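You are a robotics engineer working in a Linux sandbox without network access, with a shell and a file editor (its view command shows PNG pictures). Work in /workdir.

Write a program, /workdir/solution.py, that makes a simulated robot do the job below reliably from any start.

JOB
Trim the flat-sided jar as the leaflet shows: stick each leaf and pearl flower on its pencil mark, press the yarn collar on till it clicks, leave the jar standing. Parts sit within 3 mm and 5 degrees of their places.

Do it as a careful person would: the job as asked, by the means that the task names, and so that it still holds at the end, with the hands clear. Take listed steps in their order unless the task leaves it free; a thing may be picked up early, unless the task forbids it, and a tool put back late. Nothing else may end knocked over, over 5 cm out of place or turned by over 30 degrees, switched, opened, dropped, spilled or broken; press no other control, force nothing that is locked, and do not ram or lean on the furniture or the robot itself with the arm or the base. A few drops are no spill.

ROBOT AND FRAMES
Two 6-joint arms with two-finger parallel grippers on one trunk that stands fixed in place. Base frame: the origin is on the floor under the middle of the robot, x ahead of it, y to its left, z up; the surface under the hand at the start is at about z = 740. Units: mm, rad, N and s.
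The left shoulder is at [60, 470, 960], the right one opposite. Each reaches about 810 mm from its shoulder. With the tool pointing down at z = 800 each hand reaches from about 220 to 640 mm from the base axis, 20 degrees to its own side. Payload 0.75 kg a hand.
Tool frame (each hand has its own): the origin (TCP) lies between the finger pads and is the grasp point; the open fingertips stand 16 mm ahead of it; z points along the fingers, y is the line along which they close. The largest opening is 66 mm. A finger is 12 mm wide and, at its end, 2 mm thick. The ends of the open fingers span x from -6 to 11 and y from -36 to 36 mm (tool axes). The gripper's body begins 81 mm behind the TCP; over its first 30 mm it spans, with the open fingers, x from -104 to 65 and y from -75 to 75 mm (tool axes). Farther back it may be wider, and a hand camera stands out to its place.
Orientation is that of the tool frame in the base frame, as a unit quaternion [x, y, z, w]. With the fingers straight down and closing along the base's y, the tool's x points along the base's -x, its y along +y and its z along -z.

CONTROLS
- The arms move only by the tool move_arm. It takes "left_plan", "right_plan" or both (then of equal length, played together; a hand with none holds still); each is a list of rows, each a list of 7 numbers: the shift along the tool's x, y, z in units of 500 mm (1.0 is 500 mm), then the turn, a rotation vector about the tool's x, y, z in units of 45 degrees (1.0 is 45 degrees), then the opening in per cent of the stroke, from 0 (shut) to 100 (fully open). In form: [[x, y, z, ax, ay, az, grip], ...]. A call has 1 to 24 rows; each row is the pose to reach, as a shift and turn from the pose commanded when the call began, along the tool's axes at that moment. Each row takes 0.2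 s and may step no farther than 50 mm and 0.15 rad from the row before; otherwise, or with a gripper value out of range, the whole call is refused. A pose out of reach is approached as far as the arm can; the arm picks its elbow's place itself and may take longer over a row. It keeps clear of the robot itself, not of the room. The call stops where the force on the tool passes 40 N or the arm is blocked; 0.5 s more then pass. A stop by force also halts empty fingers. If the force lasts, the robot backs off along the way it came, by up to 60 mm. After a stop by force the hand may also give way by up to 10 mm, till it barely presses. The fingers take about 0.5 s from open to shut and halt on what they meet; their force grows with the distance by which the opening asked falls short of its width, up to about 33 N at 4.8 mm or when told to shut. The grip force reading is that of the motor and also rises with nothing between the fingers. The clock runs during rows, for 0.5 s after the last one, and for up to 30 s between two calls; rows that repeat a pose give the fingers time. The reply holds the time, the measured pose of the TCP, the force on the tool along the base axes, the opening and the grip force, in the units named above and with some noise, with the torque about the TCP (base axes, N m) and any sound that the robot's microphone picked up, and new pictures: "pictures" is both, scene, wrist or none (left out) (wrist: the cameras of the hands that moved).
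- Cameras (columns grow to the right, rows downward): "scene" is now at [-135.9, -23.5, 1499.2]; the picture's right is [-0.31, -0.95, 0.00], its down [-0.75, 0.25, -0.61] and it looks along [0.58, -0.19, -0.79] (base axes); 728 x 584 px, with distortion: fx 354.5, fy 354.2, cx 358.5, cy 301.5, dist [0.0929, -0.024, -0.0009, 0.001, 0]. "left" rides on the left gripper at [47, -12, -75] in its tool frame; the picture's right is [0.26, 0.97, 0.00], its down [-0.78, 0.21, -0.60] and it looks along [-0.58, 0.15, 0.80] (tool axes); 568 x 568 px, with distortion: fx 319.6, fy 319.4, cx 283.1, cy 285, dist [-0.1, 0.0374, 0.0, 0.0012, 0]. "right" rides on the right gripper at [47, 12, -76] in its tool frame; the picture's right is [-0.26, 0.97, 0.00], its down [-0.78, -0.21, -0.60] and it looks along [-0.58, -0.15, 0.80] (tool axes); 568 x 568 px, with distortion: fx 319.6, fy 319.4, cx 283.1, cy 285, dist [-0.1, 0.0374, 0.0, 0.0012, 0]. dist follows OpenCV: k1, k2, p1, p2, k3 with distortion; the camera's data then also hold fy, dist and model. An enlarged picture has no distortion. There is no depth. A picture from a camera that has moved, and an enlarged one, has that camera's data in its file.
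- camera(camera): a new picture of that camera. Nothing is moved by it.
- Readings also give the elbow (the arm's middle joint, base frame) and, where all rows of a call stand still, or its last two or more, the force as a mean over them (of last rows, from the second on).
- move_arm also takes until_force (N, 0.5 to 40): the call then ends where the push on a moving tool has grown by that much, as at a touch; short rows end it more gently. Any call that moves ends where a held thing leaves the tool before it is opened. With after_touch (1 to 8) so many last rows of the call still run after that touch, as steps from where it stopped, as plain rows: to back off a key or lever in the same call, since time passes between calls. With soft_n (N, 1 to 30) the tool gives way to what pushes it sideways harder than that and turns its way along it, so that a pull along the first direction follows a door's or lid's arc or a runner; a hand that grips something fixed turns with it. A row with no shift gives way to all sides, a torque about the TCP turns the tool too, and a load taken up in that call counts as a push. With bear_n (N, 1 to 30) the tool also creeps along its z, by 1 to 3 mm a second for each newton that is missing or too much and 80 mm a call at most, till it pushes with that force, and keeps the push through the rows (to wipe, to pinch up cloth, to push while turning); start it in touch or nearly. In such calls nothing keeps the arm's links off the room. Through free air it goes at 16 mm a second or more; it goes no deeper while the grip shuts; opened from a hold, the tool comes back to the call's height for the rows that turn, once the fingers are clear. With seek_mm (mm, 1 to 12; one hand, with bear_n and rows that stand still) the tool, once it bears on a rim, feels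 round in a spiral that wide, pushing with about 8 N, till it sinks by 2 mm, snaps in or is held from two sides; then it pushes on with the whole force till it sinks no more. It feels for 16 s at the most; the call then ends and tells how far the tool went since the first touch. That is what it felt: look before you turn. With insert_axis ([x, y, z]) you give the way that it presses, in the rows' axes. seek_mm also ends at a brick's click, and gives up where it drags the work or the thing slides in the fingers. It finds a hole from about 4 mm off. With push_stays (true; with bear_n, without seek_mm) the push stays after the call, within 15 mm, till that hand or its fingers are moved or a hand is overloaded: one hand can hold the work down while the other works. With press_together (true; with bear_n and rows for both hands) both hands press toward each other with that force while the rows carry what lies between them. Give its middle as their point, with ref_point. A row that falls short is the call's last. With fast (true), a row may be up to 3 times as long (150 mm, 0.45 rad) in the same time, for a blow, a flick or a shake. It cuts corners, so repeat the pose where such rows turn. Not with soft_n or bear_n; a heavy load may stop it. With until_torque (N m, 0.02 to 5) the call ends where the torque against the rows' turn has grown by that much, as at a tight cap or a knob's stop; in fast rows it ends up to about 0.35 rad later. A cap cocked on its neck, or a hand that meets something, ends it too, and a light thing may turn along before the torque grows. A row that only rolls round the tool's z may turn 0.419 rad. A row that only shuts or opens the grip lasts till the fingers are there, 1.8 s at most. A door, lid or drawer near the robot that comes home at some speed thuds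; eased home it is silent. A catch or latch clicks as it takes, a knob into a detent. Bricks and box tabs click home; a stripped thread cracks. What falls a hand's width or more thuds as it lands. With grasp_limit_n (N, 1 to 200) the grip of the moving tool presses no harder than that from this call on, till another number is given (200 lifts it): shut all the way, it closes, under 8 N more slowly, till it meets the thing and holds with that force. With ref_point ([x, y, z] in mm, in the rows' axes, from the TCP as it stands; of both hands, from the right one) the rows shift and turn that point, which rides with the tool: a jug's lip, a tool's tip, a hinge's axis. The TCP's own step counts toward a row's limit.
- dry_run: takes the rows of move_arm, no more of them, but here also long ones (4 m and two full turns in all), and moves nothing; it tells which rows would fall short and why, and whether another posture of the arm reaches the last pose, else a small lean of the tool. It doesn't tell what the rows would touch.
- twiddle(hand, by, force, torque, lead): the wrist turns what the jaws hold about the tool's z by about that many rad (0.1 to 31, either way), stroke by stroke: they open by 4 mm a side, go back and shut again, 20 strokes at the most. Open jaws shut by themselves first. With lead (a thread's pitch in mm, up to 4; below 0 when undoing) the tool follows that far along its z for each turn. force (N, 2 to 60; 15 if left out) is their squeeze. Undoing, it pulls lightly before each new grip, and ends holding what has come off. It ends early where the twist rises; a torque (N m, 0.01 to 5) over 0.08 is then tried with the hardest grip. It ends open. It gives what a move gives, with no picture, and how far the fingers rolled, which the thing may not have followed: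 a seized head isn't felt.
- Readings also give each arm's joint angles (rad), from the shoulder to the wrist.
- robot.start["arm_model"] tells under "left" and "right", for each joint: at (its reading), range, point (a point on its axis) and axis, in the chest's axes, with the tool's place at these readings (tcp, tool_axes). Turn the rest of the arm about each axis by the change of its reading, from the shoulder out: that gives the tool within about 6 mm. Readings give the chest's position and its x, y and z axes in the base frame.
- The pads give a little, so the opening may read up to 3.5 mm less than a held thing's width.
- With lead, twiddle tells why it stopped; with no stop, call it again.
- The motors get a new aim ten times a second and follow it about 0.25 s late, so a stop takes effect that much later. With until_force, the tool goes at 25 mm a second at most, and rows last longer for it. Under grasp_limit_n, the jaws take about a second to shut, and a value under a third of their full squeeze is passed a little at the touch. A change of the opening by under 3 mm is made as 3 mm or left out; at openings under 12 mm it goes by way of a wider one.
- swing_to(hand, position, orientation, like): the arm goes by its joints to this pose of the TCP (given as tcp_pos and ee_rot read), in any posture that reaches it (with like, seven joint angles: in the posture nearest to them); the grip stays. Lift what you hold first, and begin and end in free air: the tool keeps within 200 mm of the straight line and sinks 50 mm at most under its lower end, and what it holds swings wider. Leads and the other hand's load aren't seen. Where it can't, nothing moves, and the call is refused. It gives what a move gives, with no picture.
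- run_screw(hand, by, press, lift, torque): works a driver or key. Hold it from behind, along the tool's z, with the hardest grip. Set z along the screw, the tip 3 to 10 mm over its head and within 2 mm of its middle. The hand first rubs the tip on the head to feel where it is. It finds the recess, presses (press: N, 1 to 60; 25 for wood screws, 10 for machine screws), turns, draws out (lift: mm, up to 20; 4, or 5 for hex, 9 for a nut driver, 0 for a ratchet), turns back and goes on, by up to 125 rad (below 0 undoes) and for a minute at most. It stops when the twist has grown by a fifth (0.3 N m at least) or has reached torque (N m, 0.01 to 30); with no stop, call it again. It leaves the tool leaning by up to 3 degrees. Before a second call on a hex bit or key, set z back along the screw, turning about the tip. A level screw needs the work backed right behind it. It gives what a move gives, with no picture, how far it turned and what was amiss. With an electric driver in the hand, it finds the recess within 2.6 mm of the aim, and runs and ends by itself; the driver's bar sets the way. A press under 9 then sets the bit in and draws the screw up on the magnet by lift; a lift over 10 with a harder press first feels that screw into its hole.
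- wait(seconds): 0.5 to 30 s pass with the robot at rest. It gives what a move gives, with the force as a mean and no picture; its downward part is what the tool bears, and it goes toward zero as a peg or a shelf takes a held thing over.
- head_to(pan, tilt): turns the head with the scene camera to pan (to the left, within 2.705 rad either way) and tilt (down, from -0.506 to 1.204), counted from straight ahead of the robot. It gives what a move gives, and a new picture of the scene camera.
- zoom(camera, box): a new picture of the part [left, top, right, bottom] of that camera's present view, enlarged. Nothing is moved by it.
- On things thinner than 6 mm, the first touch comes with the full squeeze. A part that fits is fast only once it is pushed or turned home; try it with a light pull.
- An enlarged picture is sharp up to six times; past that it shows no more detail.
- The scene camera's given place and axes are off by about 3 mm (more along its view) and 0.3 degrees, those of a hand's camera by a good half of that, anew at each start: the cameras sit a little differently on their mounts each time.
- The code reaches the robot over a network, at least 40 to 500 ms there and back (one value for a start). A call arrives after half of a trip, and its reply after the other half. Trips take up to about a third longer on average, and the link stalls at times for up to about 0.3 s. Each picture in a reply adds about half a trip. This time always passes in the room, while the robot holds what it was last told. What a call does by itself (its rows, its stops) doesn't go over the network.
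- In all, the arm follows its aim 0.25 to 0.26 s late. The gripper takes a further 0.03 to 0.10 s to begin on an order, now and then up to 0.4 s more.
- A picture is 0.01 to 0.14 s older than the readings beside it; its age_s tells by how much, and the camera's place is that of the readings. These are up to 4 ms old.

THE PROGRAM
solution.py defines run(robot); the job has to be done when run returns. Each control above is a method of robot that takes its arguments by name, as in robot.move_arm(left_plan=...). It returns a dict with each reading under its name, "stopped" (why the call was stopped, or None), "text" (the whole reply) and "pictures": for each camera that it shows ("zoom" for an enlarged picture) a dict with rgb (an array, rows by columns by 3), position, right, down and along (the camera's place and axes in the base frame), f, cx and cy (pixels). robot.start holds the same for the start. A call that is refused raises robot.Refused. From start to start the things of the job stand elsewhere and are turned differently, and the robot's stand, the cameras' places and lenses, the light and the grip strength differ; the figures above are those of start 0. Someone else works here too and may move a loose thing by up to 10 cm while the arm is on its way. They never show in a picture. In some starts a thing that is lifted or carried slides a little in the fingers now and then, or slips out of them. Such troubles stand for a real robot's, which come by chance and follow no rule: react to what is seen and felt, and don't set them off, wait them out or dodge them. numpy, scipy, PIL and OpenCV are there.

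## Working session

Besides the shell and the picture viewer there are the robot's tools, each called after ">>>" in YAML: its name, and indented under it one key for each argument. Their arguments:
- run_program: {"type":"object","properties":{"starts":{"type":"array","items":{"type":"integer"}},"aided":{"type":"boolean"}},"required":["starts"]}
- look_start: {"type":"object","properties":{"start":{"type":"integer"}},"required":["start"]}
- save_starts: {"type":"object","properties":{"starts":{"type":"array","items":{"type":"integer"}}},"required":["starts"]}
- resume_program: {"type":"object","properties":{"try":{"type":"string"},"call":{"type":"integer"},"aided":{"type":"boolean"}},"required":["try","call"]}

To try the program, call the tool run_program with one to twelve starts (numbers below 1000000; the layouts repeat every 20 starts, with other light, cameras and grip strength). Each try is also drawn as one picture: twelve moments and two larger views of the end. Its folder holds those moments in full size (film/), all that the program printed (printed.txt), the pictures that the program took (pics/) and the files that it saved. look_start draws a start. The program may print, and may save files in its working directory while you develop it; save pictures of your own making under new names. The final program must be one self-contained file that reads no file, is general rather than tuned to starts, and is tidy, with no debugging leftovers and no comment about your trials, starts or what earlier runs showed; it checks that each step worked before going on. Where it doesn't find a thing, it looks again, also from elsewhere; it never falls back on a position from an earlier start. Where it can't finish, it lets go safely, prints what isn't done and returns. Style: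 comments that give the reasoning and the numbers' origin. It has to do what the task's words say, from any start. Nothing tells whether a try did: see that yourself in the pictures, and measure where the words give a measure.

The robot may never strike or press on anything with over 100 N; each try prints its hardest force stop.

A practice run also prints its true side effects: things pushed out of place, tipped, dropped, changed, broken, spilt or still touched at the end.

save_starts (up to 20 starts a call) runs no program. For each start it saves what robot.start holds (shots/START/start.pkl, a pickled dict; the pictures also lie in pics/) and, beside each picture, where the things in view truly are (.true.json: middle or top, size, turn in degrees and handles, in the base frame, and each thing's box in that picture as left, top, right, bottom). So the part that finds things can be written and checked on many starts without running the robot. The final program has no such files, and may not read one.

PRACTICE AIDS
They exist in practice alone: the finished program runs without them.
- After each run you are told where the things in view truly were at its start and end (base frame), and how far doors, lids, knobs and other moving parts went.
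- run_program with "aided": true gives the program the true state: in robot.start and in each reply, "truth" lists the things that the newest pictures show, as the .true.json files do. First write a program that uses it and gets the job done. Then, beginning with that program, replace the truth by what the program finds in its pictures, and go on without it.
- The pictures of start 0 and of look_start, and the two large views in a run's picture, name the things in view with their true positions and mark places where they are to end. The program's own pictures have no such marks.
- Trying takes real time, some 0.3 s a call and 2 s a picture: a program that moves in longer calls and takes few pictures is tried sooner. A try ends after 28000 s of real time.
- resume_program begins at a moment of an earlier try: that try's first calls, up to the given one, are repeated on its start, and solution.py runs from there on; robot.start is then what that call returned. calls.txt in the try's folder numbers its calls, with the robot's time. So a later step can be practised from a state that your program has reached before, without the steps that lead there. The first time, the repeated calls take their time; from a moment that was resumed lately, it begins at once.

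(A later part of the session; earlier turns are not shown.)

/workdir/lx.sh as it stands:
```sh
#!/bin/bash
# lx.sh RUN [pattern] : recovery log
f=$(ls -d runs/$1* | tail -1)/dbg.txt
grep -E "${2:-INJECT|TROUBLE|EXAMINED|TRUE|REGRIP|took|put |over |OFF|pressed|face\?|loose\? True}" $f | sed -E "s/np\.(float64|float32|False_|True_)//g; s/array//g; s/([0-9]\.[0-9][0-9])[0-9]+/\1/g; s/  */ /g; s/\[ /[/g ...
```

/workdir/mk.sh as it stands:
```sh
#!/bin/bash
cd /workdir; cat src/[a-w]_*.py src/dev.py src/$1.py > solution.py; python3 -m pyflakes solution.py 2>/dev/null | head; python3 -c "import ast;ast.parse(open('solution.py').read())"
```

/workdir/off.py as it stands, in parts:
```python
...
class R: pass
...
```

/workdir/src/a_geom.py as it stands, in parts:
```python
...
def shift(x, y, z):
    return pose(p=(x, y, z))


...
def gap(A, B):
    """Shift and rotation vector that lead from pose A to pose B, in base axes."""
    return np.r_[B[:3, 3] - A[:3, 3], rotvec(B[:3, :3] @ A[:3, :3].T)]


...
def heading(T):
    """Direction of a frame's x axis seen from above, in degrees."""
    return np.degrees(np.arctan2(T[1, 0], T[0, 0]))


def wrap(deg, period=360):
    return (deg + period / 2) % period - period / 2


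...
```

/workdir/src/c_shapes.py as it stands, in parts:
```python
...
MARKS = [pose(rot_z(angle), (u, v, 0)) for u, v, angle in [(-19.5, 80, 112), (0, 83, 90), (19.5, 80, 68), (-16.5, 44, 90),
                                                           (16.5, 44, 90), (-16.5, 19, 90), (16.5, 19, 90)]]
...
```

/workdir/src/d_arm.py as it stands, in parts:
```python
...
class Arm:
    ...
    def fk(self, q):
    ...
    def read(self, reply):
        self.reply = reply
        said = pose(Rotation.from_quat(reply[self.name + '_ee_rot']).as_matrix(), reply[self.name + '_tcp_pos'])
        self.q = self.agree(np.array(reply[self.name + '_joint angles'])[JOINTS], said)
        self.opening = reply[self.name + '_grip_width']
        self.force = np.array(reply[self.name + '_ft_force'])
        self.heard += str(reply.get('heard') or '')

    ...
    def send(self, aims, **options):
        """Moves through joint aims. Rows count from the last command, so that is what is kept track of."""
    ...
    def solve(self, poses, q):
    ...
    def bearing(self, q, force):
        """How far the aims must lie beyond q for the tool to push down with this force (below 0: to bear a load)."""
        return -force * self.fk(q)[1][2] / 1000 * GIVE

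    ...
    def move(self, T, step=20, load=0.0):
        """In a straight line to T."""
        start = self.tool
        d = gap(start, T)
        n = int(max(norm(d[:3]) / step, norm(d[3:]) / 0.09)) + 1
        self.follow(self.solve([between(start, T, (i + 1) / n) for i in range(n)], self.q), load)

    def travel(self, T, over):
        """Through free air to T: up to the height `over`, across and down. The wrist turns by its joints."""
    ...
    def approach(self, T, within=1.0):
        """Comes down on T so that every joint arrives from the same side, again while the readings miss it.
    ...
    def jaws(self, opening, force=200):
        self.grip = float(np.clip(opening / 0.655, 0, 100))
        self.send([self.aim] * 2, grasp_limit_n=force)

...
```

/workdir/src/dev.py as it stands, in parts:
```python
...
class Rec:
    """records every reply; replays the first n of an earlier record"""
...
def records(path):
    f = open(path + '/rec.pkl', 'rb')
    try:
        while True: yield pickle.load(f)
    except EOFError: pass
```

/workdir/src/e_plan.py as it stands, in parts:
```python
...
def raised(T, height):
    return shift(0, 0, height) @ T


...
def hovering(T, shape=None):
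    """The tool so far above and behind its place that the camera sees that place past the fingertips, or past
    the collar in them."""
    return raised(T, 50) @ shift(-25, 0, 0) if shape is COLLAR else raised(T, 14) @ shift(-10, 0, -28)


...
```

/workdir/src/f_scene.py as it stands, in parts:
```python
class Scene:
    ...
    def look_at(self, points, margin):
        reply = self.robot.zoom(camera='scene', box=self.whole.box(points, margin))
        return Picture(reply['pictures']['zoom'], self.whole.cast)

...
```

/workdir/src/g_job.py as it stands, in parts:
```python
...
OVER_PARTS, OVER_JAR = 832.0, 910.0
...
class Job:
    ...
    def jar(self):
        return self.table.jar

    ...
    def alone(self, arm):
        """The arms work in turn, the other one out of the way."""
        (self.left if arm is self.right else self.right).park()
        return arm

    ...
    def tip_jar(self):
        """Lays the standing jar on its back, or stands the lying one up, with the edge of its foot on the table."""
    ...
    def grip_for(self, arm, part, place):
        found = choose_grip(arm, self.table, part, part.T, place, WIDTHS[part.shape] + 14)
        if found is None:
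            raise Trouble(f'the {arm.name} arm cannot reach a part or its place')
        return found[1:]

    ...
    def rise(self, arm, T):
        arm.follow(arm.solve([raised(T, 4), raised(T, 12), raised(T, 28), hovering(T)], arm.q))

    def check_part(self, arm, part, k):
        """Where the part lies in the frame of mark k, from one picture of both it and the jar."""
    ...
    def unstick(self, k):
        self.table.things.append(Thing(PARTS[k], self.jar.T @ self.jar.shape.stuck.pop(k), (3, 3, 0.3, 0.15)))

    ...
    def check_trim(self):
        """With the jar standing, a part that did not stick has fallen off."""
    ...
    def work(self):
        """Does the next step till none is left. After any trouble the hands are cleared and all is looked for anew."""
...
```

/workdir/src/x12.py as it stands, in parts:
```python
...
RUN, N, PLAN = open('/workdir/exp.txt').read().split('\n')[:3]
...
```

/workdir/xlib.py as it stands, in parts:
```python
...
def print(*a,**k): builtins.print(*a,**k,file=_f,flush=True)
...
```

```bash
cd /workdir; for s in 106 112 102 119; do echo == $s; ./lx.sh 039_start$s "TROUBLE|EXAMINED|REGRIP|OFF|pressed|trim|TIP|STICK|took" | cut -c1-135 | awk '/OFF/{o=$0; next} {if(o!=""&&/pressed/)print o; o=""; print}' | grep -v -E "took|STICK" ; done | sed -E 's/\(\(/(/g; s/\)\)/)/g'
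```

```text
== 106
TIP 36 True right
 OFF 0 [-0.94 -1.17 0.43] -0.35
 pressed 82 [(12.4), ([0.21, -0.53, -1.92]), (8.5), ([0.72, 0.23, -1.75])]
 OFF 1 [0.43 -1.35 -0.03] 0.14
 pressed 109 [(11.3), ([1.23, 0.76, -1.24]), (9.9), ([0.24, -0.61, -1.19])]
 OFF 2 [1.82 0.22 0.] 1.28
 pressed 133 [(12.3), ([0.3 , 0.78, -1.43]), (11.2), ([-0.05, 0.02, -1.48])]
 OFF 3 [-1.4 -0.29 0.27] 0.19
 pressed 161 [(13.4), ([0.49, 0.7 , -0.65]), (7.1), ([0.84, -0.92, -0.39])]
 OFF 4 [-0.91 1.05 0.14] -0.02
 pressed 184 [(12.2), ([-0.29, -0.31, -0.45]), (9.5), ([0.84, 0.13, -0.1])]
 OFF 5 [0.88 -0.23 -0.07] 0.46
 pressed 224 [(13.3), ([1.33, -0.39, -0.52]), (9.3), ([0.37, -1.07, -0.42])]
 OFF 6 [0.78 1.07 0.17] -0.14
 pressed 247 [(12.1), ([0.75, -0.87, -0.72]), (9.8), ([0.99, -0.39, -0.62])]
TIP 249 False right
 trim 261 [(0, (0.0), 1.0), (1, (0.9), 1.0), (2, (0.85), 1.0), (3, (0.94), (0.09), (4, (0.96), (0.1), (5, (0.96), (0.1), (6, (0.94),
 trim 263 [(0, (0.06), 1.0)]
 trim 265 [(0, (0.06), 1.0)]
TROUBLE 272 a part has come off the jar
TIP 291 True right
 EXAMINED 312 right 1 [380.08 -123.22 741.85] [-0. -0. 1.] 0 1.23 3 [0.06 -2.44]
 REGRIP 312 right lean 0 to 0 [299. -32.8 756.5] 36 room 4
 EXAMINED 337 left 1 [298.94 -39.65 741.85] [-0. -0. 1.] 150 1.13 3 [0. 0.]
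 OFF 0 [-0.36 -0.67 0.02] 0.65
 pressed 373 [(11.9), ([0.14, 0.5 , -1.19]), (12.9), ([1.38, -0.29, -0.93])]
 EXAMINED 382 left 1 [364.22 12.77 791.85] [-0. 0. 1.] 130 1.13 3 [-0. 0.]
 OFF 1 [0.35 -1.48 -0.49] 0.34
 pressed 393 [(11.5), ([-0.59, 0.48, -1.1]), (7.9), ([-0.16, -0.28, -1.38])]
TIP 395 False right
 trim 410 [(0, (0.0), 1.0), (1, (0.9), 1.0), (2, (0.9), 1.0), (3, (0.94), (0.09), (4, (0.96), (0.09), (5, (0.92), (0.1), (6, (0.96),
 trim 412 [(0, (0.06), 1.0)]
 trim 414 [(0, (0.06), 1.0)]
TROUBLE 421 a part has come off the jar
TIP 436 True right
TROUBLE 475 a part is not where it was
 EXAMINED 506 right 1 [432.2 -116.76 745.5] [0.64 -0.77 0.04] 39 0.95 3 [0.06 -2.24]
 REGRIP 506 right lean 0 to 52 [362.97 -205.93 769.19] 36 room -0.70
 EXAMINED 525 right 1 [359.51 -213.57 759.85] [-0. 0. 1.] 143 1.15 3 [-3.78 -0.09]
 REGRIP 525 right lean 0 to 0 [297.75 61.03 756.5] 19 room 4
 EXAMINED 543 left 1 [301.33 55.09 741.85] [0. 0. 1.] 57 0.97 3 [0. 0.]
 OFF 0 [-1.24 -1.05 -0.2] 3.12
 pressed 574 [(10.0), ([-0.12, -0.38, -0.82]), (9.4), ([-0.13, 0.33, -0.55])]
 EXAMINED 583 left 1 [363.67 7.84 791.85] [-0. -0. 1.] 130 1.11 3 [0. 0.]
 OFF 1 [0.43 -1.51 -0.44] 0.23
 pressed 595 [(10.2), ([0.42, 0.11, -1.02]), (9.5), ([0.34, -0.08, -1.42])]
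TIP 597 False right
 trim 613 [(0, (0.85), 1.0), (1, (0.85), 1.0), (2, (0.9), 1.0), (3, (0.94), (0.09), (4, (0.96), (0.09), (5, (0.96), (0.09), (6, (0.9
 EXAMINED 635 left 0 [447.63 437.82 766.] [0. 0. 1.] 1 1.05 3 [-4.17 -5.99]
== 112
TIP 47 True right
 OFF 0 [0.71 -1.43 -0.58] -0.09
 pressed 106 [(11.2), ([1.91, -0.25, 0.06]), (12.6), ([1.37, 0.76, -0.34])]
 OFF 1 [1.12 -0.23 0.07] -0.09
 pressed 143 [(10.6), ([1.28, -0.23, -0.69]), (7.1), ([1.81, 0.58, -0.73])]
 OFF 0 [0.57 -1.59 0.] -0.34
 pressed 159 [(11.5), ([1.3 , 0.63, -0.79]), (9.3), ([0.11, -0.04, -0.69])]
 OFF 2 [0.05 0.91 0.01] 0.48
 pressed 187 [(12.7), ([1.35, -0.18, -0.81]), (7.5), ([0.07, 0.16, -0.71])]
 OFF 3 [-0.16 1.34 -0.22] -0.67
 pressed 212 [(11.6), ([0.66, -0.1 , -0.1]), (7.1), ([0.61, -0.08, -0.25])]
 OFF 4 [0.06 -0.56 0.22] 0.32
 pressed 235 [(11.9), ([0.32, -0.01, -0.54]), (9.6), ([0.85, -0.79, -0.55])]
 OFF 5 [-0.09 -1.16 -0.37] -0.23
 pressed 268 [(12.1), ([1.24, -0.73, -0.65]), (12.9), ([0.18, 0.12, -0.57])]
 OFF 6 [1.45 1.35 -0.1] -0.92
 pressed 292 [(12.6), ([-0.41, -0.89, -1.34]), (8.6), ([0.86, -0.26, -1.28])]
TIP 294 False right
 trim 308 [(0, (0.98), 1.0), (1, (0.0), 1.0), (2, (1.0), 1.0), (3, (1.0), (0.05), (4, (0.96), (0.05), (5, (0.96), (0.04), (6, (0.96)
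TROUBLE 317 a part has come off the jar
TIP 344 True right
 EXAMINED 367 right 1 [488.67 -112.22 741.85] [-0. 0. -1.] 171 1.13 3 [-2.41 -5.41]
 REGRIP 367 right lean 38 to -66 [377.57 -180.21 777.22] 19 room 4
 EXAMINED 388 right 1 [380.42 -176.85 759.85] [-0. 0. 1.] 128 1.06 3 [-5.34 2.34]
 REGRIP 388 right lean 0 to 0 [321.75 -58.97 756.5] 19 room 4
TROUBLE 396 the fingers did not close on the part alone
 EXAMINED 411 right 1 [361.35 -231.69 759.85] [-0. 0. 1.] 148 1.09 3 [-6.93 3.08]
 REGRIP 411 right lean 0 to 0 [297.75 61.03 756.5] 19 room 4
 EXAMINED 428 left 1 [298.89 54.79 741.85] [-0. -0. 1.] 61 1.02 3 [0. 0.]
 OFF 1 [-0.12 -0. 0.26] 0.14
 pressed 449 [(13.0), ([1.67, 0.21, -1.31]), (8.6), ([0.46, 0.06, -1.34])]
TIP 451 False right
 trim 468 [(0, (1.0), 1.0), (1, (1.0), 1.0), (2, (1.0), 1.0), (3, (1.0), (0.05), (4, (0.96), (0.04), (5, (0.96), (0.04), (6, (0.96),
 EXAMINED 487 left 0 [563.34 392.79 760.43] [0.57 -0.11 0.81] -7 0.98 3 [-3.19 0.57]
 REGRIP 487 left lean 0 to -30 [487.77 395.28 782.51] 65 room 4
 EXAMINED 507 left 0 [489.13 393.79 766.] [-0. -0. 1.] -3 1.23 3 [-0.93 -6.59]
TROUBLE 517 the jar is not where it was
 trim 529 [(0, (0.98), 1.0), (1, (0.98), 1.0), (2, (1.0), 1.0), (3, (0.96), (0.08), (4, (0.96), (0.08), (5, (0.96), (0.08), (6, (0.9
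 EXAMINED 539 left 0 [488.85 392.86 766.] [-0. -0. 1.] -8 1.22 3 [-3.51 -5.96]
== 102
TIP 36 True right
 OFF 0 [-0.76 -0.51 -0.] 2.03
 pressed 92 [(10.5), ([1.26, 0.24, -1.23]), (9.9), ([-0.05, -0.31, -1.01])]
 OFF 1 [0.1 0.14 -0.17] 0.26
 pressed 115 [(11.1), ([0.88, 0.17, -0.72]), (10.7), ([0.1 , -0.11, -0.75])]
 OFF 2 [-0. 0.38 -0.22] 0.56
 pressed 137 [(10.8), ([0.72, 1.15, -0.82]), (10.7), ([0.67, 0.56, -0.83])]
 OFF 3 [-0.22 0.61 0.12] -0.01
 pressed 174 [(13.5), ([1.08, -0.79, 0.17]), (9.3), ([0.56, 0.3 , 0.07])]
 OFF 4 [-0.21 0.84 -0.1] -0.09
 pressed 208 [(14.4), ([1.62, 0.12, -0.21]), (8.4), ([1.07, -0.07, -0.12])]
 OFF 5 [-0.05 -1.68 0.] -0.73
 pressed 242 [(12.9), ([0.6 , -0.96, -0.14]), (10.6), ([1.23, 0.04, -0.03])]
 OFF 6 [-0.44 1.57 -0.21] -0.64
 pressed 266 [(12.4), ([0.89, 0.01, 0.03]), (8.3), ([0.94, 0.34, 0.13])]
TIP 268 False right
 trim 282 [(0, (0.92), 1.0), (1, (0.92), 1.0), (2, (0.94), 1.0), (3, (0.94), (0.09), (4, (0.96), (0.09), (5, (0.96), (0.08), (6, (0.
 EXAMINED 304 left 0 [344.29 280.99 766.] [-0. 0. 1.] -4 1.25 3 [1.8 1.93]
TROUBLE 308 a part is not where it was
 trim 315 [(0, (1.0), 1.0), (1, (1.0), 1.0), (2, (0.98), 1.0), (3, (0.94), (0.09), (4, (0.94), (0.09), (5, (0.96), (0.08), (6, (0.94
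 EXAMINED 325 left 0 [431.52 239.47 766.] [0. -0. 1.] -3 1.25 3 [-0.35 1.83]
== 119
TIP 34 True right
 OFF 0 [0.64 -0.31 0.] 0.35
 pressed 76 [(13.4), ([0.86, 0.75, -0.7]), (12.2), ([1.41, 0.65, -0.74])]
 OFF 1 [0.08 -0.47 0.1] 0.29
 pressed 101 [(10.5), ([0.46, -0.54, -0.81]), (10.3), ([0.86, 1.12, -0.86])]
 OFF 2 [-0.32 0.08 0.63] 0.40
 pressed 125 [(9.9), ([-0.05, -0.13, -0.96]), (8.1), ([0.36, 0.6 , -0.98])]
 OFF 3 [0.06 0.74 0.02] -0.10
 pressed 154 [(12.3), ([0.95, 0.04, -0.33]), (13.2), ([1.08, -0.97, -0.32])]
 OFF 4 [-1.52 -0.23 -0.03] 0.09
 pressed 177 [(11.5), ([1.03, -0.55, -0.37]), (8.9), ([0.85, -1.06, -0.35])]
 OFF 5 [0.14 -0.46 -0.3] -0.09
 pressed 201 [(13.2), ([0.06, -0.23, -0.24]), (8.0), ([1.54, -1.03, -0.18])]
 OFF 6 [-0.41 1.12 -0.04] 0.22
 pressed 224 [(12.0), ([0.25, -1.1 , -1.]), (8.3), ([0.33, -0.46, -0.84])]
TIP 226 False right
 trim 240 [(0, (1.0), 1.0), (1, (1.0), 1.0), (2, (0.98), 1.0), (3, (0.94), (0.09), (4, (0.92), (0.09), (5, (0.94), (0.1), (6, (0.92)
 EXAMINED 263 left 0 [451.83 196.39 766.] [-0. 0. 1.] -6 1.24 3 [4.73 0.6]
TROUBLE 274 the fingers did not close on the part alone
 trim 281 [(0, (1.0), 1.0), (1, (1.0), 1.0), (2, (1.0), 1.0), (3, (0.92), (0.1), (4, (0.9), (0.1), (5, (0.94), (0.09), (6, (0.92), (
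 EXAMINED 294 left 0 [434.8 172.75 766.] [-0. 0. 1.] -1 1.25 3 [3.83 0.11]
```

View /workdir/runs/039_start112/film.png

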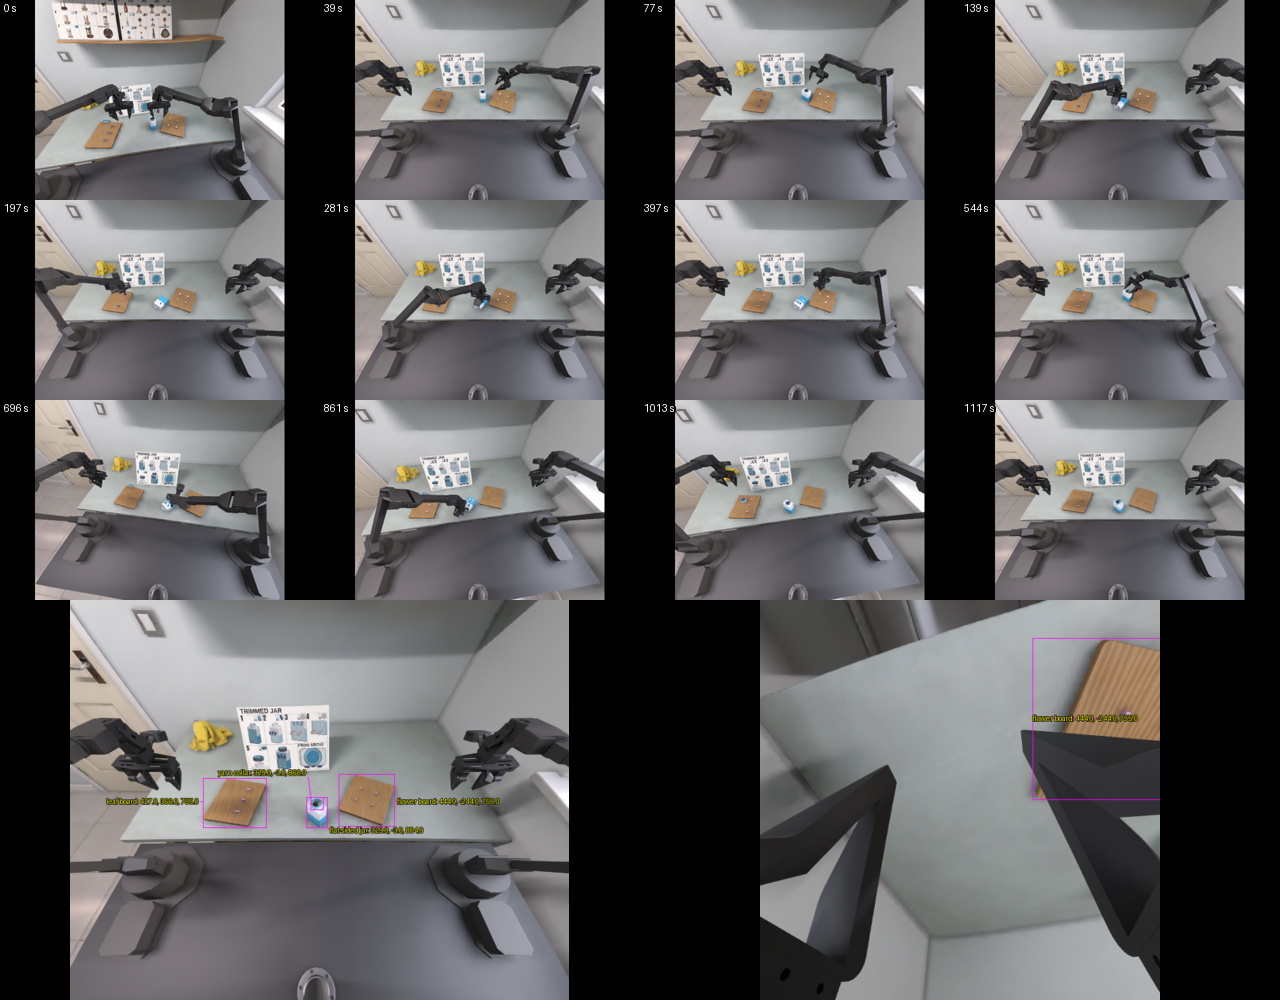

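```bash
cd /workdir; cat src/x12.py src/x10.py; cat exp.txt; cat > pr.py <<'E'
# pr.py RUN from to : readings of the moves
from off import *
d,a,b=sys.argv[1],int(sys.argv[2]),int(sys.argv[3])
for i,(n,k,r) in enumerate(records(glob.glob(f'runs/{d}*')[0])):
    if a<=i<=b and n=='move_arm':
        h='left' if 'left_plan' in k else 'right'; R=Rotation.from_quat(r[h+'_ee_rot']).as_matrix()
        print(i,len(k[h+'_plan']),r['clock'],r[h+'_tcp_pos'],'z',R[:,2].round(3),'F',r[h+'_ft_force'],'M',r[h+'_ft_torque'],r[h+'_grip_width'],r.get('heard') or '')
    if i>b: break
E
python3 pr.py 039_start106 68 82; echo; python3 pr.py 039_start106 362 373; echo; python3 pr.py 039_start106 563 574
```

```text
exec(open('/workdir/src/x11.py').read().split('def run')[0])
RUN, N, PLAN = open('/workdir/exp.txt').read().split('\n')[:3]
def run(robot):
    def press_part(self, arm, part, k, grip):
        top = part.T @ shift(0, 0, part.shape.cloud[:, 2].max()) @ grip
        arm.jaws(0)
        arm.approach(raised(top, 0.7), within=1.3)
        def P(f, rows=5):
            aim, more = arm.aim.copy(), arm.bearing(arm.q, f)
            arm.send([aim + more / 2] + [aim + more] * rows); log('P%g' % f); return aim, more
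        def log(t): print(t, arm.force, gap(top, arm.tool)[:3].round(1))
        def off(aim, more, lift=0):
            arm.send([aim + more / 2, aim] + [aim - arm.bearing(arm.q, lift)] * 3 * (lift > 0)); log('off')
        log('at')
        exec(PLAN, dict(globals(), robot=self.robot, **{k: v for k, v in locals().items() if k != "robot"}))
        self.rise(arm, top)
        o = self.check_part(arm, part, k); print(o[:3, 3])
        self.jar.shape.stuck[k] = MARKS[k] @ o
        self.table.things.remove(part)
    Job.press_part = press_part
    job = upto(robot, RUN, int(N))
    job.tip_jar()
    job.jar_views = (lambda f: lambda arm: f(arm)[:1] if arm is job.right else [])(job.jar_views)
    try: job.check_trim(); print('STUCK')
    except Trouble as t: print('FELL')
class Cut(Exception): pass
def upto(robot, d, N):
    rec = Rec(robot, '/workdir/runs/' + d, N); job = Job(rec); stick = job.stick
    def cut(k):
        if rec.n >= N: raise Cut
        stick(k)
    job.stick = cut
    try: job.work()
    except Cut: pass
    job.stick = stick
    return job

def hover(job, k):
    arm = job.arms[k > 2]; job.unstick(k); part = job.table.things[-1]
    _, grip = choose_grip(arm, job.table, PARTS[k], part.T, job.jar.T @ MARKS[k], 0.5)
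    return arm, part, grip
def press(job, arm, part, k, grip, force, rows):
    push = arm.push; arm.push = lambda f, r: push(force, rows)
    try: job.press_part(arm, part, k, grip)
    except Trouble as t: print(k, t); job.jar.shape.stuck[k] = MARKS[k]; job.table.things.remove(part)
    del arm.push
def again(job, k, force, rows):
    arm, part, grip = hover(job, k)
    job.check_part(arm, part, k)
    job.take_part(arm, part, grip, WIDTHS[part.shape] + 4.5)
    for h in (1.5, 3, 4.5, 6, 8): arm.move(raised(part.T @ grip, h)); show(arm, 'lift')
    job.set_part(arm, k, grip, (0, 0)); job.check_part(arm, part, k)
    press(job, arm, part, k, grip, force, rows)
def held_push(job, k, force):
    arm = job.arms[k > 2]; jaws = arm.jaws
    def opening(w, f=200):
        if arm.held and w > 5 and force: dbg('HELD PUSH', k, arm.push(force, 5)[0])
        jaws(w, f)
    arm.jaws = opening
    def skip(arm, part, k, grip): job.jar.shape.stuck[k] = inv(job.jar.T) @ part.T; job.table.things.remove(part)
    job.press_part = skip
    job.stick(k)
    del arm.jaws, job.press_part
def run(robot):
    job = upto(robot, '025_start56', 92)
    GOOD_ENOUGH[0] = (5, 9)
    arm, part, grip = hover(job, 0); press(job, arm, part, 0, grip, 22, 12)
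    job.stick(1); again(job, 1, 12, 5)
    held_push(job, 2, 2); again(job, 2, 12, 5)
    job.stick(3); again(job, 3, 22, 12)
    held_push(job, 4, 6)
    held_push(job, 5, 1)
    held_push(job, 6, 0); arm, part, grip = hover(job, 6); press(job, arm, part, 6, grip, 2, 3)
    job.tip_jar()
    try: job.check_trim(); print('all there')
    except Trouble as t: print(t, list(job.jar.shape.stuck))
032_start102
72
arm.read(robot.wait(seconds=0.5)); log("wait"); off(*P(12))
68 15 116.0 [347.9, -1.7, 847.3] z [-0.    0.02 -1.  ] F [-3.5, 5.3, 0.2] M [-0.09, -0.06, -0.04] 9.0 
70 8 118.5 [345.6, 3.2, 808.6] z [ 0.    0.02 -1.  ] F [1.0, -0.4, 1.8] M [0.14, 0.03, -0.02] 9.0 
71 8 120.7 [346.3, 3.6, 809.6] z [ 0.    0.02 -1.  ] F [-0.4, -0.5, 1.3] M [0.1, -0.01, -0.04] 9.0 
72 2 121.9 [345.8, 3.6, 808.6] z [-0.    0.02 -1.  ] F [-1.7, 3.1, 0.8] M [-0.06, -0.06, -0.05] 16.1 
73 4 123.3 [354.4, -2.0, 849.7] z [ 0.    0.02 -1.  ] F [-3.5, 7.0, 0.3] M [-0.11, -0.03, 0.01] 16.1 
75 2 124.9 [354.5, -1.7, 849.0] z [-0.    0.03 -1.  ] F [-4.2, 5.8, 0.4] M [-0.14, -0.02, 0.01] 0.0 
76 8 127.2 [346.9, 3.4, 813.0] z [-0.    0.02 -1.  ] F [0.0, -1.1, 1.6] M [0.13, 0.04, 0.02] 0.0 
77 11 129.9 [346.6, 3.7, 811.3] z [-0.    0.02 -1.  ] F [0.5, -1.5, 12.4] M [0.08, 0.0, -0.01] 0.0 
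78 2 131.0 [346.6, 3.7, 811.3] z [-0.    0.02 -1.  ] F [2.0, -2.4, 5.7] M [0.1, 0.11, 0.0] 0.0 
79 8 133.2 [348.7, 5.5, 812.8] z [-0.    0.02 -1.  ] F [0.6, -0.6, 2.0] M [0.12, 0.02, -0.06] 0.0 
80 8 135.4 [347.2, 3.8, 815.4] z [ 0.    0.01 -1.  ] F [1.0, -0.6, 3.3] M [0.11, 0.06, 0.0] 0.0 
81 11 138.2 [347.1, 4.5, 811.5] z [-0.01  0.02 -1.  ] F [2.5, -1.9, 8.5] M [0.09, 0.07, -0.02] 0.0 
82 2 139.2 [347.1, 4.4, 811.5] z [-0.    0.02 -1.  ] F [-1.6, 2.3, 3.7] M [-0.03, 0.04, -0.01] 0.0 

362 8 682.1 [354.4, -0.9, 810.1] z [ 0.    0.02 -1.  ] F [1.5, 0.1, 2.5] M [0.13, 0.02, -0.01] 9.0 
363 8 684.4 [354.5, -2.4, 810.8] z [ 0.    0.02 -1.  ] F [-0.5, -0.3, 1.6] M [0.07, -0.02, -0.01] 9.0 
364 2 685.6 [354.0, -2.3, 809.7] z [ 0.    0.02 -1.  ] F [-1.3, 1.2, 0.6] M [-0.09, -0.09, -0.01] 16.1 
365 4 687.2 [364.6, -3.8, 849.3] z [ 0.    0.02 -1.  ] F [-4.3, 5.8, 0.1] M [-0.05, -0.07, 0.03] 16.1 
367 2 688.9 [364.6, -3.8, 849.2] z [ 0.    0.02 -1.  ] F [-1.5, 1.8, 0.5] M [-0.01, -0.02, 0.02] 0.0 
368 8 691.1 [355.2, -0.2, 812.8] z [ 0.    0.02 -1.  ] F [0.2, 0.0, 1.8] M [0.12, 0.04, -0.07] 0.0 
369 11 694.0 [355.1, -0.0, 811.4] z [ 0.    0.02 -1.  ] F [-1.5, 2.9, 11.9] M [0.03, 0.0, -0.02] 0.0 
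370 2 695.2 [355.2, -0.1, 811.5] z [-0.01  0.02 -1.  ] F [-2.1, 3.6, 3.0] M [0.1, 0.04, -0.01] 0.0 
371 8 697.4 [356.4, -0.6, 812.5] z [-0.    0.02 -1.  ] F [-0.7, -0.6, 2.0] M [0.12, 0.07, -0.05] 0.0 
372 11 700.2 [356.4, -0.9, 811.7] z [-0.    0.01 -1.  ] F [2.0, -4.0, 12.9] M [0.14, 0.18, -0.03] 0.0 
373 2 701.2 [356.4, -0.9, 811.8] z [-0.    0.01 -1.  ] F [-1.7, 4.2, 4.5] M [-0.09, -0.04, -0.01] 0.0 

563 8 1148.7 [353.8, -6.7, 808.8] z [ 0.    0.02 -1.  ] F [0.6, -1.2, 1.4] M [0.14, 0.08, 0.0] 9.0 
564 2 1149.7 [353.8, -6.3, 807.8] z [-0.    0.02 -1.  ] F [-2.0, 4.7, 3.0] M [-0.11, -0.08, 0.0] 15.8 
565 4 1151.1 [363.2, -6.9, 848.8] z [ 0.    0.02 -1.  ] F [-4.0, 7.6, 0.2] M [-0.1, -0.01, 0.03] 16.1 
567 2 1153.7 [363.7, -7.0, 848.9] z [ 0.    0.02 -1.  ] F [-3.1, 5.3, -1.1] M [-0.01, -0.04, -0.03] 0.0 
568 8 1155.9 [357.2, -3.5, 812.0] z [-0.    0.02 -1.  ] F [0.4, -0.7, 0.6] M [0.12, 0.03, 0.0] 0.0 
569 8 1158.1 [355.5, -6.3, 813.6] z [-0.    0.02 -1.  ] F [-0.9, 0.8, 2.0] M [0.08, 0.02, 0.0] 0.0 
570 11 1160.9 [355.5, -6.2, 811.6] z [-0.    0.02 -1.  ] F [-2.1, 4.0, 10.0] M [-0.07, -0.06, 0.0] 0.0 
571 2 1161.9 [355.5, -6.3, 811.7] z [-0.    0.02 -1.  ] F [-1.6, 3.4, 4.3] M [0.02, 0.06, -0.01] 0.0 
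572 8 1164.2 [355.8, -5.9, 813.8] z [-0.    0.02 -1.  ] F [0.7, -0.7, 1.2] M [0.13, 0.06, 0.01] 0.0 
573 11 1167.0 [355.5, -5.5, 811.9] z [ 0.    0.02 -1.  ] F [-1.9, 2.2, 9.4] M [-0.01, 0.06, -0.02] 0.0 
574 2 1168.0 [355.6, -5.5, 811.9] z [-0.    0.02 -1.  ] F [-0.6, 2.3, 4.6] M [-0.02, 0.08, 0.0] 0.0 
```

```bash
cd /workdir && ls runs | sed -n '/026/,/037/p' | grep -v 032 | tr '\n' ' '; for r in runs/02[6-9]* runs/03[01]* runs/03[3-6]*; do echo "== $r"; tail -n 12 $r/printed.txt | cut -c1-120 | tr '\n' '|'; echo; done; grep -h "^lift" runs/0[23]*/dbg.txt | head -12 | cut -c1-130
```

```text
026_start56 027_start56 028_start56 029_start56 030_start56 031_start56 033_start102 034_start102 035_start102 036_start102 037_start100 == runs/026_start56
a part has come off the jar []|
== runs/027_start56
a part has come off the jar []|
== runs/028_start56
a part has come off the jar []|
== runs/029_start56
6 a part was not pressed on|a part has come off the jar [0, 1, 2, 3, 6]|
== runs/030_start56
a part has come off the jar []|
== runs/031_start56
all there|
== runs/033_start102
a part has come off the jar []|
== runs/034_start102
at [ 0.3 -0.1  1.8] [ 0.8 -0.4 -0.2]|P3 [-1.5  2.2 15.8] [ 1.1 -0.1 -1.4]|off [ 2.4 -3.6  7.4] [ 0.8 -0.5 -1.3]|[0.98 1.28 0.66]|STUCK|
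== runs/035_start102
at [ 0.3 -0.1  1.8] [ 0.8 -0.4 -0.2]|wait [-0.6  1.6  5.5] [ 0.8 -0.4 -1.2]|P3 [-1.4  3.5  5.5] [ 0.7 -0.4 -1.2]|off [-0.6  0.3  3.8] [ 0.7 -0.4 -1.1]|[1.01 1.26 0.51]|STUCK|
== runs/036_start102
at [ 0.3 -0.1  1.8] [ 0.8 -0.4 -0.2]|wait [-0.6  1.6  5.6] [ 0.8 -0.4 -1.2]|P12 [-1.3  3.1 16. ] [ 0.8 -0.3 -1.2]|off [ 2.8 -5.6  8.6] [ 0.8 -0.4 -1.2]|[0.93 1.24 0.3 ]|STUCK|
lift 239.2 [318.66  -1.81 805.28] [  0.37   0.19 -56.52] F [ 4.2 -8.  -0.4] M [-0.04, 0.06, 0.02] g 8.5 15.5 c-q [  3.1 -29.4   1.
lift 240.0 [318.19  -0.97 805.1 ] [  0.41   0.48 -56.42] F [-0.1  1.1 -1.8] M [0.04, -0.03, -0.01] g 8.5 15.5 c-q [ -5.1 -31.7 -16
lift 240.8 [318.99  -1.   805.48] [  0.36   0.46 -56.28] F [-0.4 -0.2 -2.2] M [-0.05, -0.12, -0.01] g 8.5 15.5 c-q [ -3.7 -34.3 -1
lift 241.5 [317.2   -1.64 805.9 ] [  0.15   0.66 -56.52] F [ 0.6  0.2 -2. ] M [-0.06, -0.08, 0.0] g 8.5 15.6 c-q [  3.6 -35.5 -16.
lift 242.3 [318.92  -0.15 807.19] [  0.55   0.71 -56.25] F [ 1.2 -0.8 -2.1] M [-0.07, 0.0, 0.03] g 8.5 15.6 c-q [ -3.1 -38.  -14.6
lift 324.9 [335.94   9.43 805.31] [  0.42   0.57 -83.11] F [ 0.1 -0.8 -2.1] M [-0.16, -0.01, 0.0] g 8.5 14.2 c-q [  2.5 -31.   -1.
lift 325.7 [337.05   8.01 805.49] [  0.05   0.15 -83.31] F [ 0.8 -1.1 -2.2] M [0.09, 0.02, 0.01] g 8.5 14.4 c-q [ -4.8 -33.6 -12.2
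lift 326.5 [336.86   9.74 805.85] [  0.18   0.62 -83.32] F [-1.   0.  -2.3] M [-0.05, -0.06, 0.0] g 8.5 14.6 c-q [ -3.3 -35.1 -13.
lift 327.3 [334.6    8.27 806.26] [  0.18   0.64 -83.41] F [-1.2 -0.1 -2.8] M [-0.01, -0.11, -0.05] g 8.5 13.9 c-q [  0.7 -37.4 -1
lift 328.1 [337.    10.01 806.91] [  0.28   0.69 -83.32] F [ 0.4 -1.3 -2.2] M [-0.07, -0.09, 0.01] g 8.5 14.4 c-q [ -3.3 -39.3 -14
lift 402.0 [319.69 -40.87 808.02] [  0.02   0.28 118.81] F [-0.7 -1.4 -2.1] M [0.1, -0.03, 0.0] g 14.0 11.1 c-q [  0.1 -30.8  -5.9
lift 402.8 [322.   -43.07 807.22] [ -0.03   0.3  118.66] F [ 2.1  4.7 -0.7] M [0.0, 0.05, -0.04] g 14.0 11.6 c-q [ -3.  -32.8   5.
```

```bash
cd /workdir && grep -E "^TIP|STICK" runs/039_start104/dbg.txt | tr '\n' '|'; cat > src/xh.py <<'E'
class Cut(Exception): pass
def upto(robot, d, N):
    rec = Rec(robot, '/workdir/runs/' + d, N); job = Job(rec)
    def cut(f):
        def g(*a):
            if rec.n >= N: raise Cut
            f(*a)
        return g
    job.stick, job.press_collar = cut(job.stick), cut(job.press_collar)
    try: job.work()
    except Cut: pass
    del job.stick, job.press_collar
    return job
def over_part(job, k):
    arm = job.alone(job.arms[k > 2]); job.unstick(k); part = job.table.things[-1]
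    P, grip = job.grip_for(arm, part, part.T); part.T = P
    arm.travel(hovering(P @ grip), OVER_PARTS)
    off = job.check_part(arm, part, k); arm.jaws(0)
    return arm, part, grip, off
def done(job, arm, part, k, T, off0, name):
    j0 = job.jar.T
    job.rise(arm, T); off = job.check_part(arm, part, k)
    print(name, k, 'part moved', (off[:2, 3] - off0[:2, 3]).round(1), round(wrap(heading(off) - heading(off0), part.shape.period), 1), 'jar moved', (gap(j0, job.jar.T)[[0, 1, 5]] * [1, 1, 57]).round(1))
    job.jar.shape.stuck[k] = MARKS[k] @ off; job.table.things.remove(part)
def verdict(job):
    job.tip_jar()
    job.jar_views = (lambda f: lambda arm: f(arm)[:2] if arm is job.right else [])(job.jar_views)
    had = set(job.jar.shape.stuck)
    try: job.check_trim(); print('ALL STUCK')
    except Trouble as t: print('FELL', had - set(job.jar.shape.stuck), t)
E
cat > src/x14.py <<'E'
exec(open('/workdir/src/xh.py').read())
def run(robot):
    job = upto(robot, '039_start104', NCALL)
    def log(t): print('  ', t, arm.force, gap(top, arm.tool)[:3].round(1))
    def side(v): return np.linalg.solve(arm.fk(arm.q)[1], np.r_[v, 0, 0, 0])
    for k, what in ((0, 'drag+hold'), (1, 'hard'), (2, 'nudge'), (3, 'drag+lift'), (4, 'hard'), (5, 'nudge'), (6, 'drag+hold')):
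        arm, part, grip, off = over_part(job, k)
        top = part.T @ shift(0, 0, part.shape.cloud[:, 2].max()) @ grip
        u = job.jar.T[:3, 0]
        if what == 'nudge':
            way = -u if k == 2 else u
            T = shift(*-way * 14) @ raised(part.T @ grip, 1.5)
            arm.approach(T, within=1.2); log('at')
            for d in (4, 7, 10, 12): arm.move(shift(*way * d) @ T); log(d)
            arm.move(raised(shift(*way * 4) @ T, 1)); log('back')
            done(job, arm, part, k, shift(*way * 4) @ T, off, what); continue
        arm.approach(raised(top, 0.7), within=1.3); log('at')
        aim = arm.aim.copy(); more = arm.bearing(arm.q, 22 if what == 'hard' else 7)
        arm.send([aim + more / 2] + [aim + more] * 5); log('pressed')
        if what != 'hard':
            d = side(u * (-1 if k in (0, 3) else 1) * 9)
            arm.send([aim + more + d] * 3); log('dragged')
            if what == 'drag+hold': arm.send([aim + more + d / 2] * 7); log('held'); aim = aim + d / 2
            else: aim = aim + d
        arm.send([aim - arm.bearing(arm.q, 20)] * 2); log('off')
        done(job, arm, part, k, top, off, what)
    verdict(job)
E

```

```text
TIP 36 True right|STICK 0 46 9.8|STICK 1 81 138.9|STICK 2 105 180.4|STICK 3 128 79.3|STICK 4 164 281.4|STICK 5 187 321.5|STICK 6 224 385.1|TIP 247 False right|
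```

```bash
cd /workdir && echo "NCALL = 247" >> src/x14.py && ./mk.sh x14 && sed -n 245,250p runs/039_start104/calls.txt | cut -c1-100
```

```text
245 425.3 s move_arm
246 426.7 s move_arm
247 426.8 s zoom
248 428.6 s move_arm
249 430.8 s move_arm
250 430.9 s zoom
```

>>> resume_program:
  try: "039_start104"
  call: 247

```text
start 104: the program ran to its end; ended at 596 s after 92 calls; force stops 0; side effects: none; picture: runs/040_start104/film.png
truly, at the start (base frame, mm): flat-sided jar middle [505.0, -50.0, 804.0], turned -90.0 degrees; glitter leaf middle [396.0, 196.0, 772.0], turned -98.0 degrees; glitter leaf middle [461.0, 188.0, 772.0], turned -98.0 degrees; glitter leaf middle [525.0, 179.0, 772.0], turned -98.0 degrees; large pearl flower middle [461.0, -256.0, 773.0], turned -88.0 degrees; large pearl flower middle [536.0, -254.0, 773.0], turned -54.0 degrees; large pearl flower middle [539.0, -328.0, 773.0], turned -37.0 degrees; yarn collar middle [555.0, 254.0, 766.0], turned 118.0 degrees; leaf board middle [466.0, 222.0, 755.0], turned -98.0 degrees; flower board middle [508.0, -299.0, 755.0], turned -88.0 degrees
truly, at the end (base frame, mm): flat-sided jar middle [429.0, -90.0, 804.0], turned 39.0 degrees; glitter leaf middle [433.0, -122.0, 819.0], turned 39.0 degrees; glitter leaf middle [447.0, -110.0, 822.0], turned -122.0 degrees; glitter leaf middle [460.0, -100.0, 822.0], turned -141.0 degrees; large pearl flower middle [433.0, -123.0, 785.0], turned 39.0 degrees; large pearl flower middle [444.0, -143.0, 743.0], turned 14.0 degrees; large pearl flower middle [460.0, -101.0, 783.0], turned 39.0 degrees; large pearl flower middle [460.0, -101.0, 758.0], turned 39.0 degrees; yarn collar middle [556.0, 253.0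, 766.0], turned 118.0 degrees; flower board middle [507.0, -300.0, 755.0], turned -88.0 degrees; leaf board middle [467.0, 222.0, 755.0], turned -98.0 degrees; jar leaflet middle [780.0, -70.0, 873.0], turned -93.0 degrees
   at [-0.7  0.7  1. ] [ 0.5  0.6 -0.2]
   pressed [ 0.5 -1.3 12.3] [ 0.7  0.7 -1.3]
   dragged [ 0.7  1.9 11.9] [ 0.6  0.7 -1.2]
   held [-0.7  3.  10.9] [ 0.6  0.6 -1.3]
   off [ 0.1 -0.7 -3.5] [ 2.1 -7.4  9.9]
drag+hold 0 part moved [-0.  -0.1] -0.1 jar moved [ 0.1 -0.1  0.2]
   at [ 0.3 -0.4  1.7] [ 1.6 -0.8  1.4]
   pressed [ 0.7 -1.  28. ] [ 1.5 -0.4 -1. ]
   off [ 2.8 -3.3 -2.3] [ 4.2 -5.   9.8]
hard 1 part moved [-0.  0.] 0.1 jar moved [ 0.3 -0.5 -0.1]
   at [ 0.1 -1.2  1.2] [12.2  7.5 -1.7]
   4 [ 3.7 -3.1  0.7] [ 9.3  8.  -5.2]
   7 [ 0.4  1.3 -1.4] [ 7.7  6.7 -4.6]
   10 [-1.6  1.9 -0.6] [ 2.8  2.9 -4.1]
   12 [ 1.9 -1.  -1. ] [ 1.6  1.8 -3.7]
   back [-0.3 -0.3 -1.3] [ 9.2  6.9 -3.6]
nudge 2 part moved [-0.7  3. ] -0.6 jar moved [-0.2 -1.1  0.6]
   at [0.4 1.4 1.4] [1.2 0.1 1.5]
   pressed [ 0.   0.4 11.1] [ 0.2 -0.6 -0. ]
   dragged [ 4.4  4.6 12.7] [-4.5 -4.3  1. ]
   off [-0.5  0.6 -1.8] [-2.7 -1.3  9.3]
drag+lift 3 part moved [0. 0.] -0.1 jar moved [ 0.2 -0.1  0.1]
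   at [0.2 1.4 1.9] [0.9 0.6 1.1]
   pressed [ 0.1  0.5 26.4] [ 0.8  0.3 -0.3]
   off [ 3.   4.8 -2.9] [ 5.1  5.8 11.7]
hard 4 part moved [ 0.4 -0.2] -0.4 jar moved [ 1.3 -1.3  0.1]
   at [-0.4 -0.7  1.6] [-10.5  -8.9  -4.7]
   4 [-3.5 -4.5  1.3] [-9.3 -7.6 -6. ]
   7 [-2.8 -3.8  1.1] [-6.5 -6.9 -6.2]
   10 [-3.8 -5.2  1.3] [-2.9 -4.7 -5.6]
   12 [-4.4 -4.7  0.7] [-2.8 -2.5 -5.2]
   back [4.9 6.2 0.2] [-8.1 -7.  -6.3]
nudge 5 part moved [ 0.1 -3.8] -0.9 jar moved [ 1.4 -1.1  0.3]
   at [0.6 1.4 0.7] [ 1.2 -0.2  1.5]
   pressed [-0.5  0.  10.7] [ 1.3 -0.6 -0.7]
   dragged [-5.  -5.7 14.1] [5.6 3.4 0.1]
   held [ 1.3  1.3 15.8] [ 4.3  1.9 -0.1]
   off [ 0.   0.6 -2.7] [8.1 7.  9.4]
drag+hold 6 part moved [-0.   0.5] -0.8 jar moved [ 1.4 -0.8  0.7]
FELL {5} a part has come off the jar
```

```bash
cd /workdir; cat > src/x15.py <<'E'
exec(open('/workdir/src/xh.py').read())
RUN, N, PLAN = open('/workdir/exp.txt').read().split('\n')[:3]
def run(robot):
    def press_part(self, arm, part, k, grip):
        top = part.T @ shift(0, 0, part.shape.cloud[:, 2].max()) @ grip
        arm.jaws(0)
        def log(t): print(t, arm.force, gap(top, arm.tool)[:3].round(1))
        def A(T=top, h=0.7): arm.approach(raised(T, h), within=1.3); log('at')
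        def P(f, ramp=8, hold=3, pic=False):
            aim, more = arm.aim.copy(), arm.bearing(arm.q, f)
            arm.send([aim + more * min(row / ramp, 1) for row in range(1, ramp + hold + 1)]); log('P%g' % f)
            if pic: arm.look_at(part.middle, 20)
            arm.send([aim + more / 2, aim]); log('off')
        exec(PLAN, dict(globals(), robot=self.robot, **{k: v for k, v in locals().items() if k != "robot"}))
        self.rise(arm, top)
        o = self.check_part(arm, part, k); print(o[:3, 3])
        self.jar.shape.stuck[k] = MARKS[k] @ o
        self.table.things.remove(part)
    Job.press_part = press_part
    verdict(upto(robot, RUN, int(N)))
E
./mk.sh x15; printf '039_start106\n75\nA(); P(7); A(); P(4.5)\n' > exp.txt
```

```text
(no output)
```

>>> resume_program:
  try: "039_start106"
  call: 75

```text
start 106: the program ran to its end; ended at 177 s after 23 calls; force stops 0; side effects: none; picture: runs/041_start106/film.png
truly, at the start (base frame, mm): flat-sided jar middle [455.0, 50.0, 804.0], turned -90.0 degrees; glitter leaf middle [341.0, 308.0, 772.0], turned -77.0 degrees; glitter leaf middle [405.0, 322.0, 772.0], turned -77.0 degrees; glitter leaf middle [468.0, 336.0, 772.0], turned -77.0 degrees; large pearl flower middle [389.0, -188.0, 773.0], turned -88.0 degrees; large pearl flower middle [464.0, -185.0, 773.0], turned -54.0 degrees; large pearl flower middle [466.0, -260.0, 773.0], turned -37.0 degrees; yarn collar middle [444.0, 439.0, 766.0], turned -30.0 degrees; flower board middle [436.0, -231.0, 755.0], turned -88.0 degrees; leaf board middle [397.0, 356.0, 755.0], turned -77.0 degrees
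truly, at the end (base frame, mm): flat-sided jar middle [420.0, -80.0, 804.0], turned 34.0 degrees; glitter leaf middle [420.0, -112.0, 819.0], turned 34.0 degrees; glitter leaf middle [405.0, 322.0, 772.0], turned -77.0 degrees; glitter leaf middle [469.0, 336.0, 772.0], turned -77.0 degrees; large pearl flower middle [389.0, -188.0, 773.0], turned -88.0 degrees; yarn collar middle [444.0, 439.0, 766.0], turned -30.0 degrees; flower board middle [436.0, -231.0, 755.0], turned -88.0 degrees; jar leaflet middle [676.0, -47.0, 873.0], turned -91.0 degrees; leaf board middle [398.0, 356.0, 755.0], turned -77.0 degrees
at [-0.2 -0.8  2.1] [-0.1 -0.3  1. ]
P7 [-3.   4.  11.6] [-0.8  0.7 -1.6]
off [-2.5  4.9  4.8] [-0.8  0.6 -1.6]
at [-1.  -0.4  0.9] [1.9 0.6 0.9]
P4.5 [ 1.7 -3.6 12.3] [ 1.7  0.6 -1.5]
off [-3.2  5.3  2.9] [ 1.5  0.7 -1.4]
[-1.11 -1.55  0.46]
ALL STUCK
```

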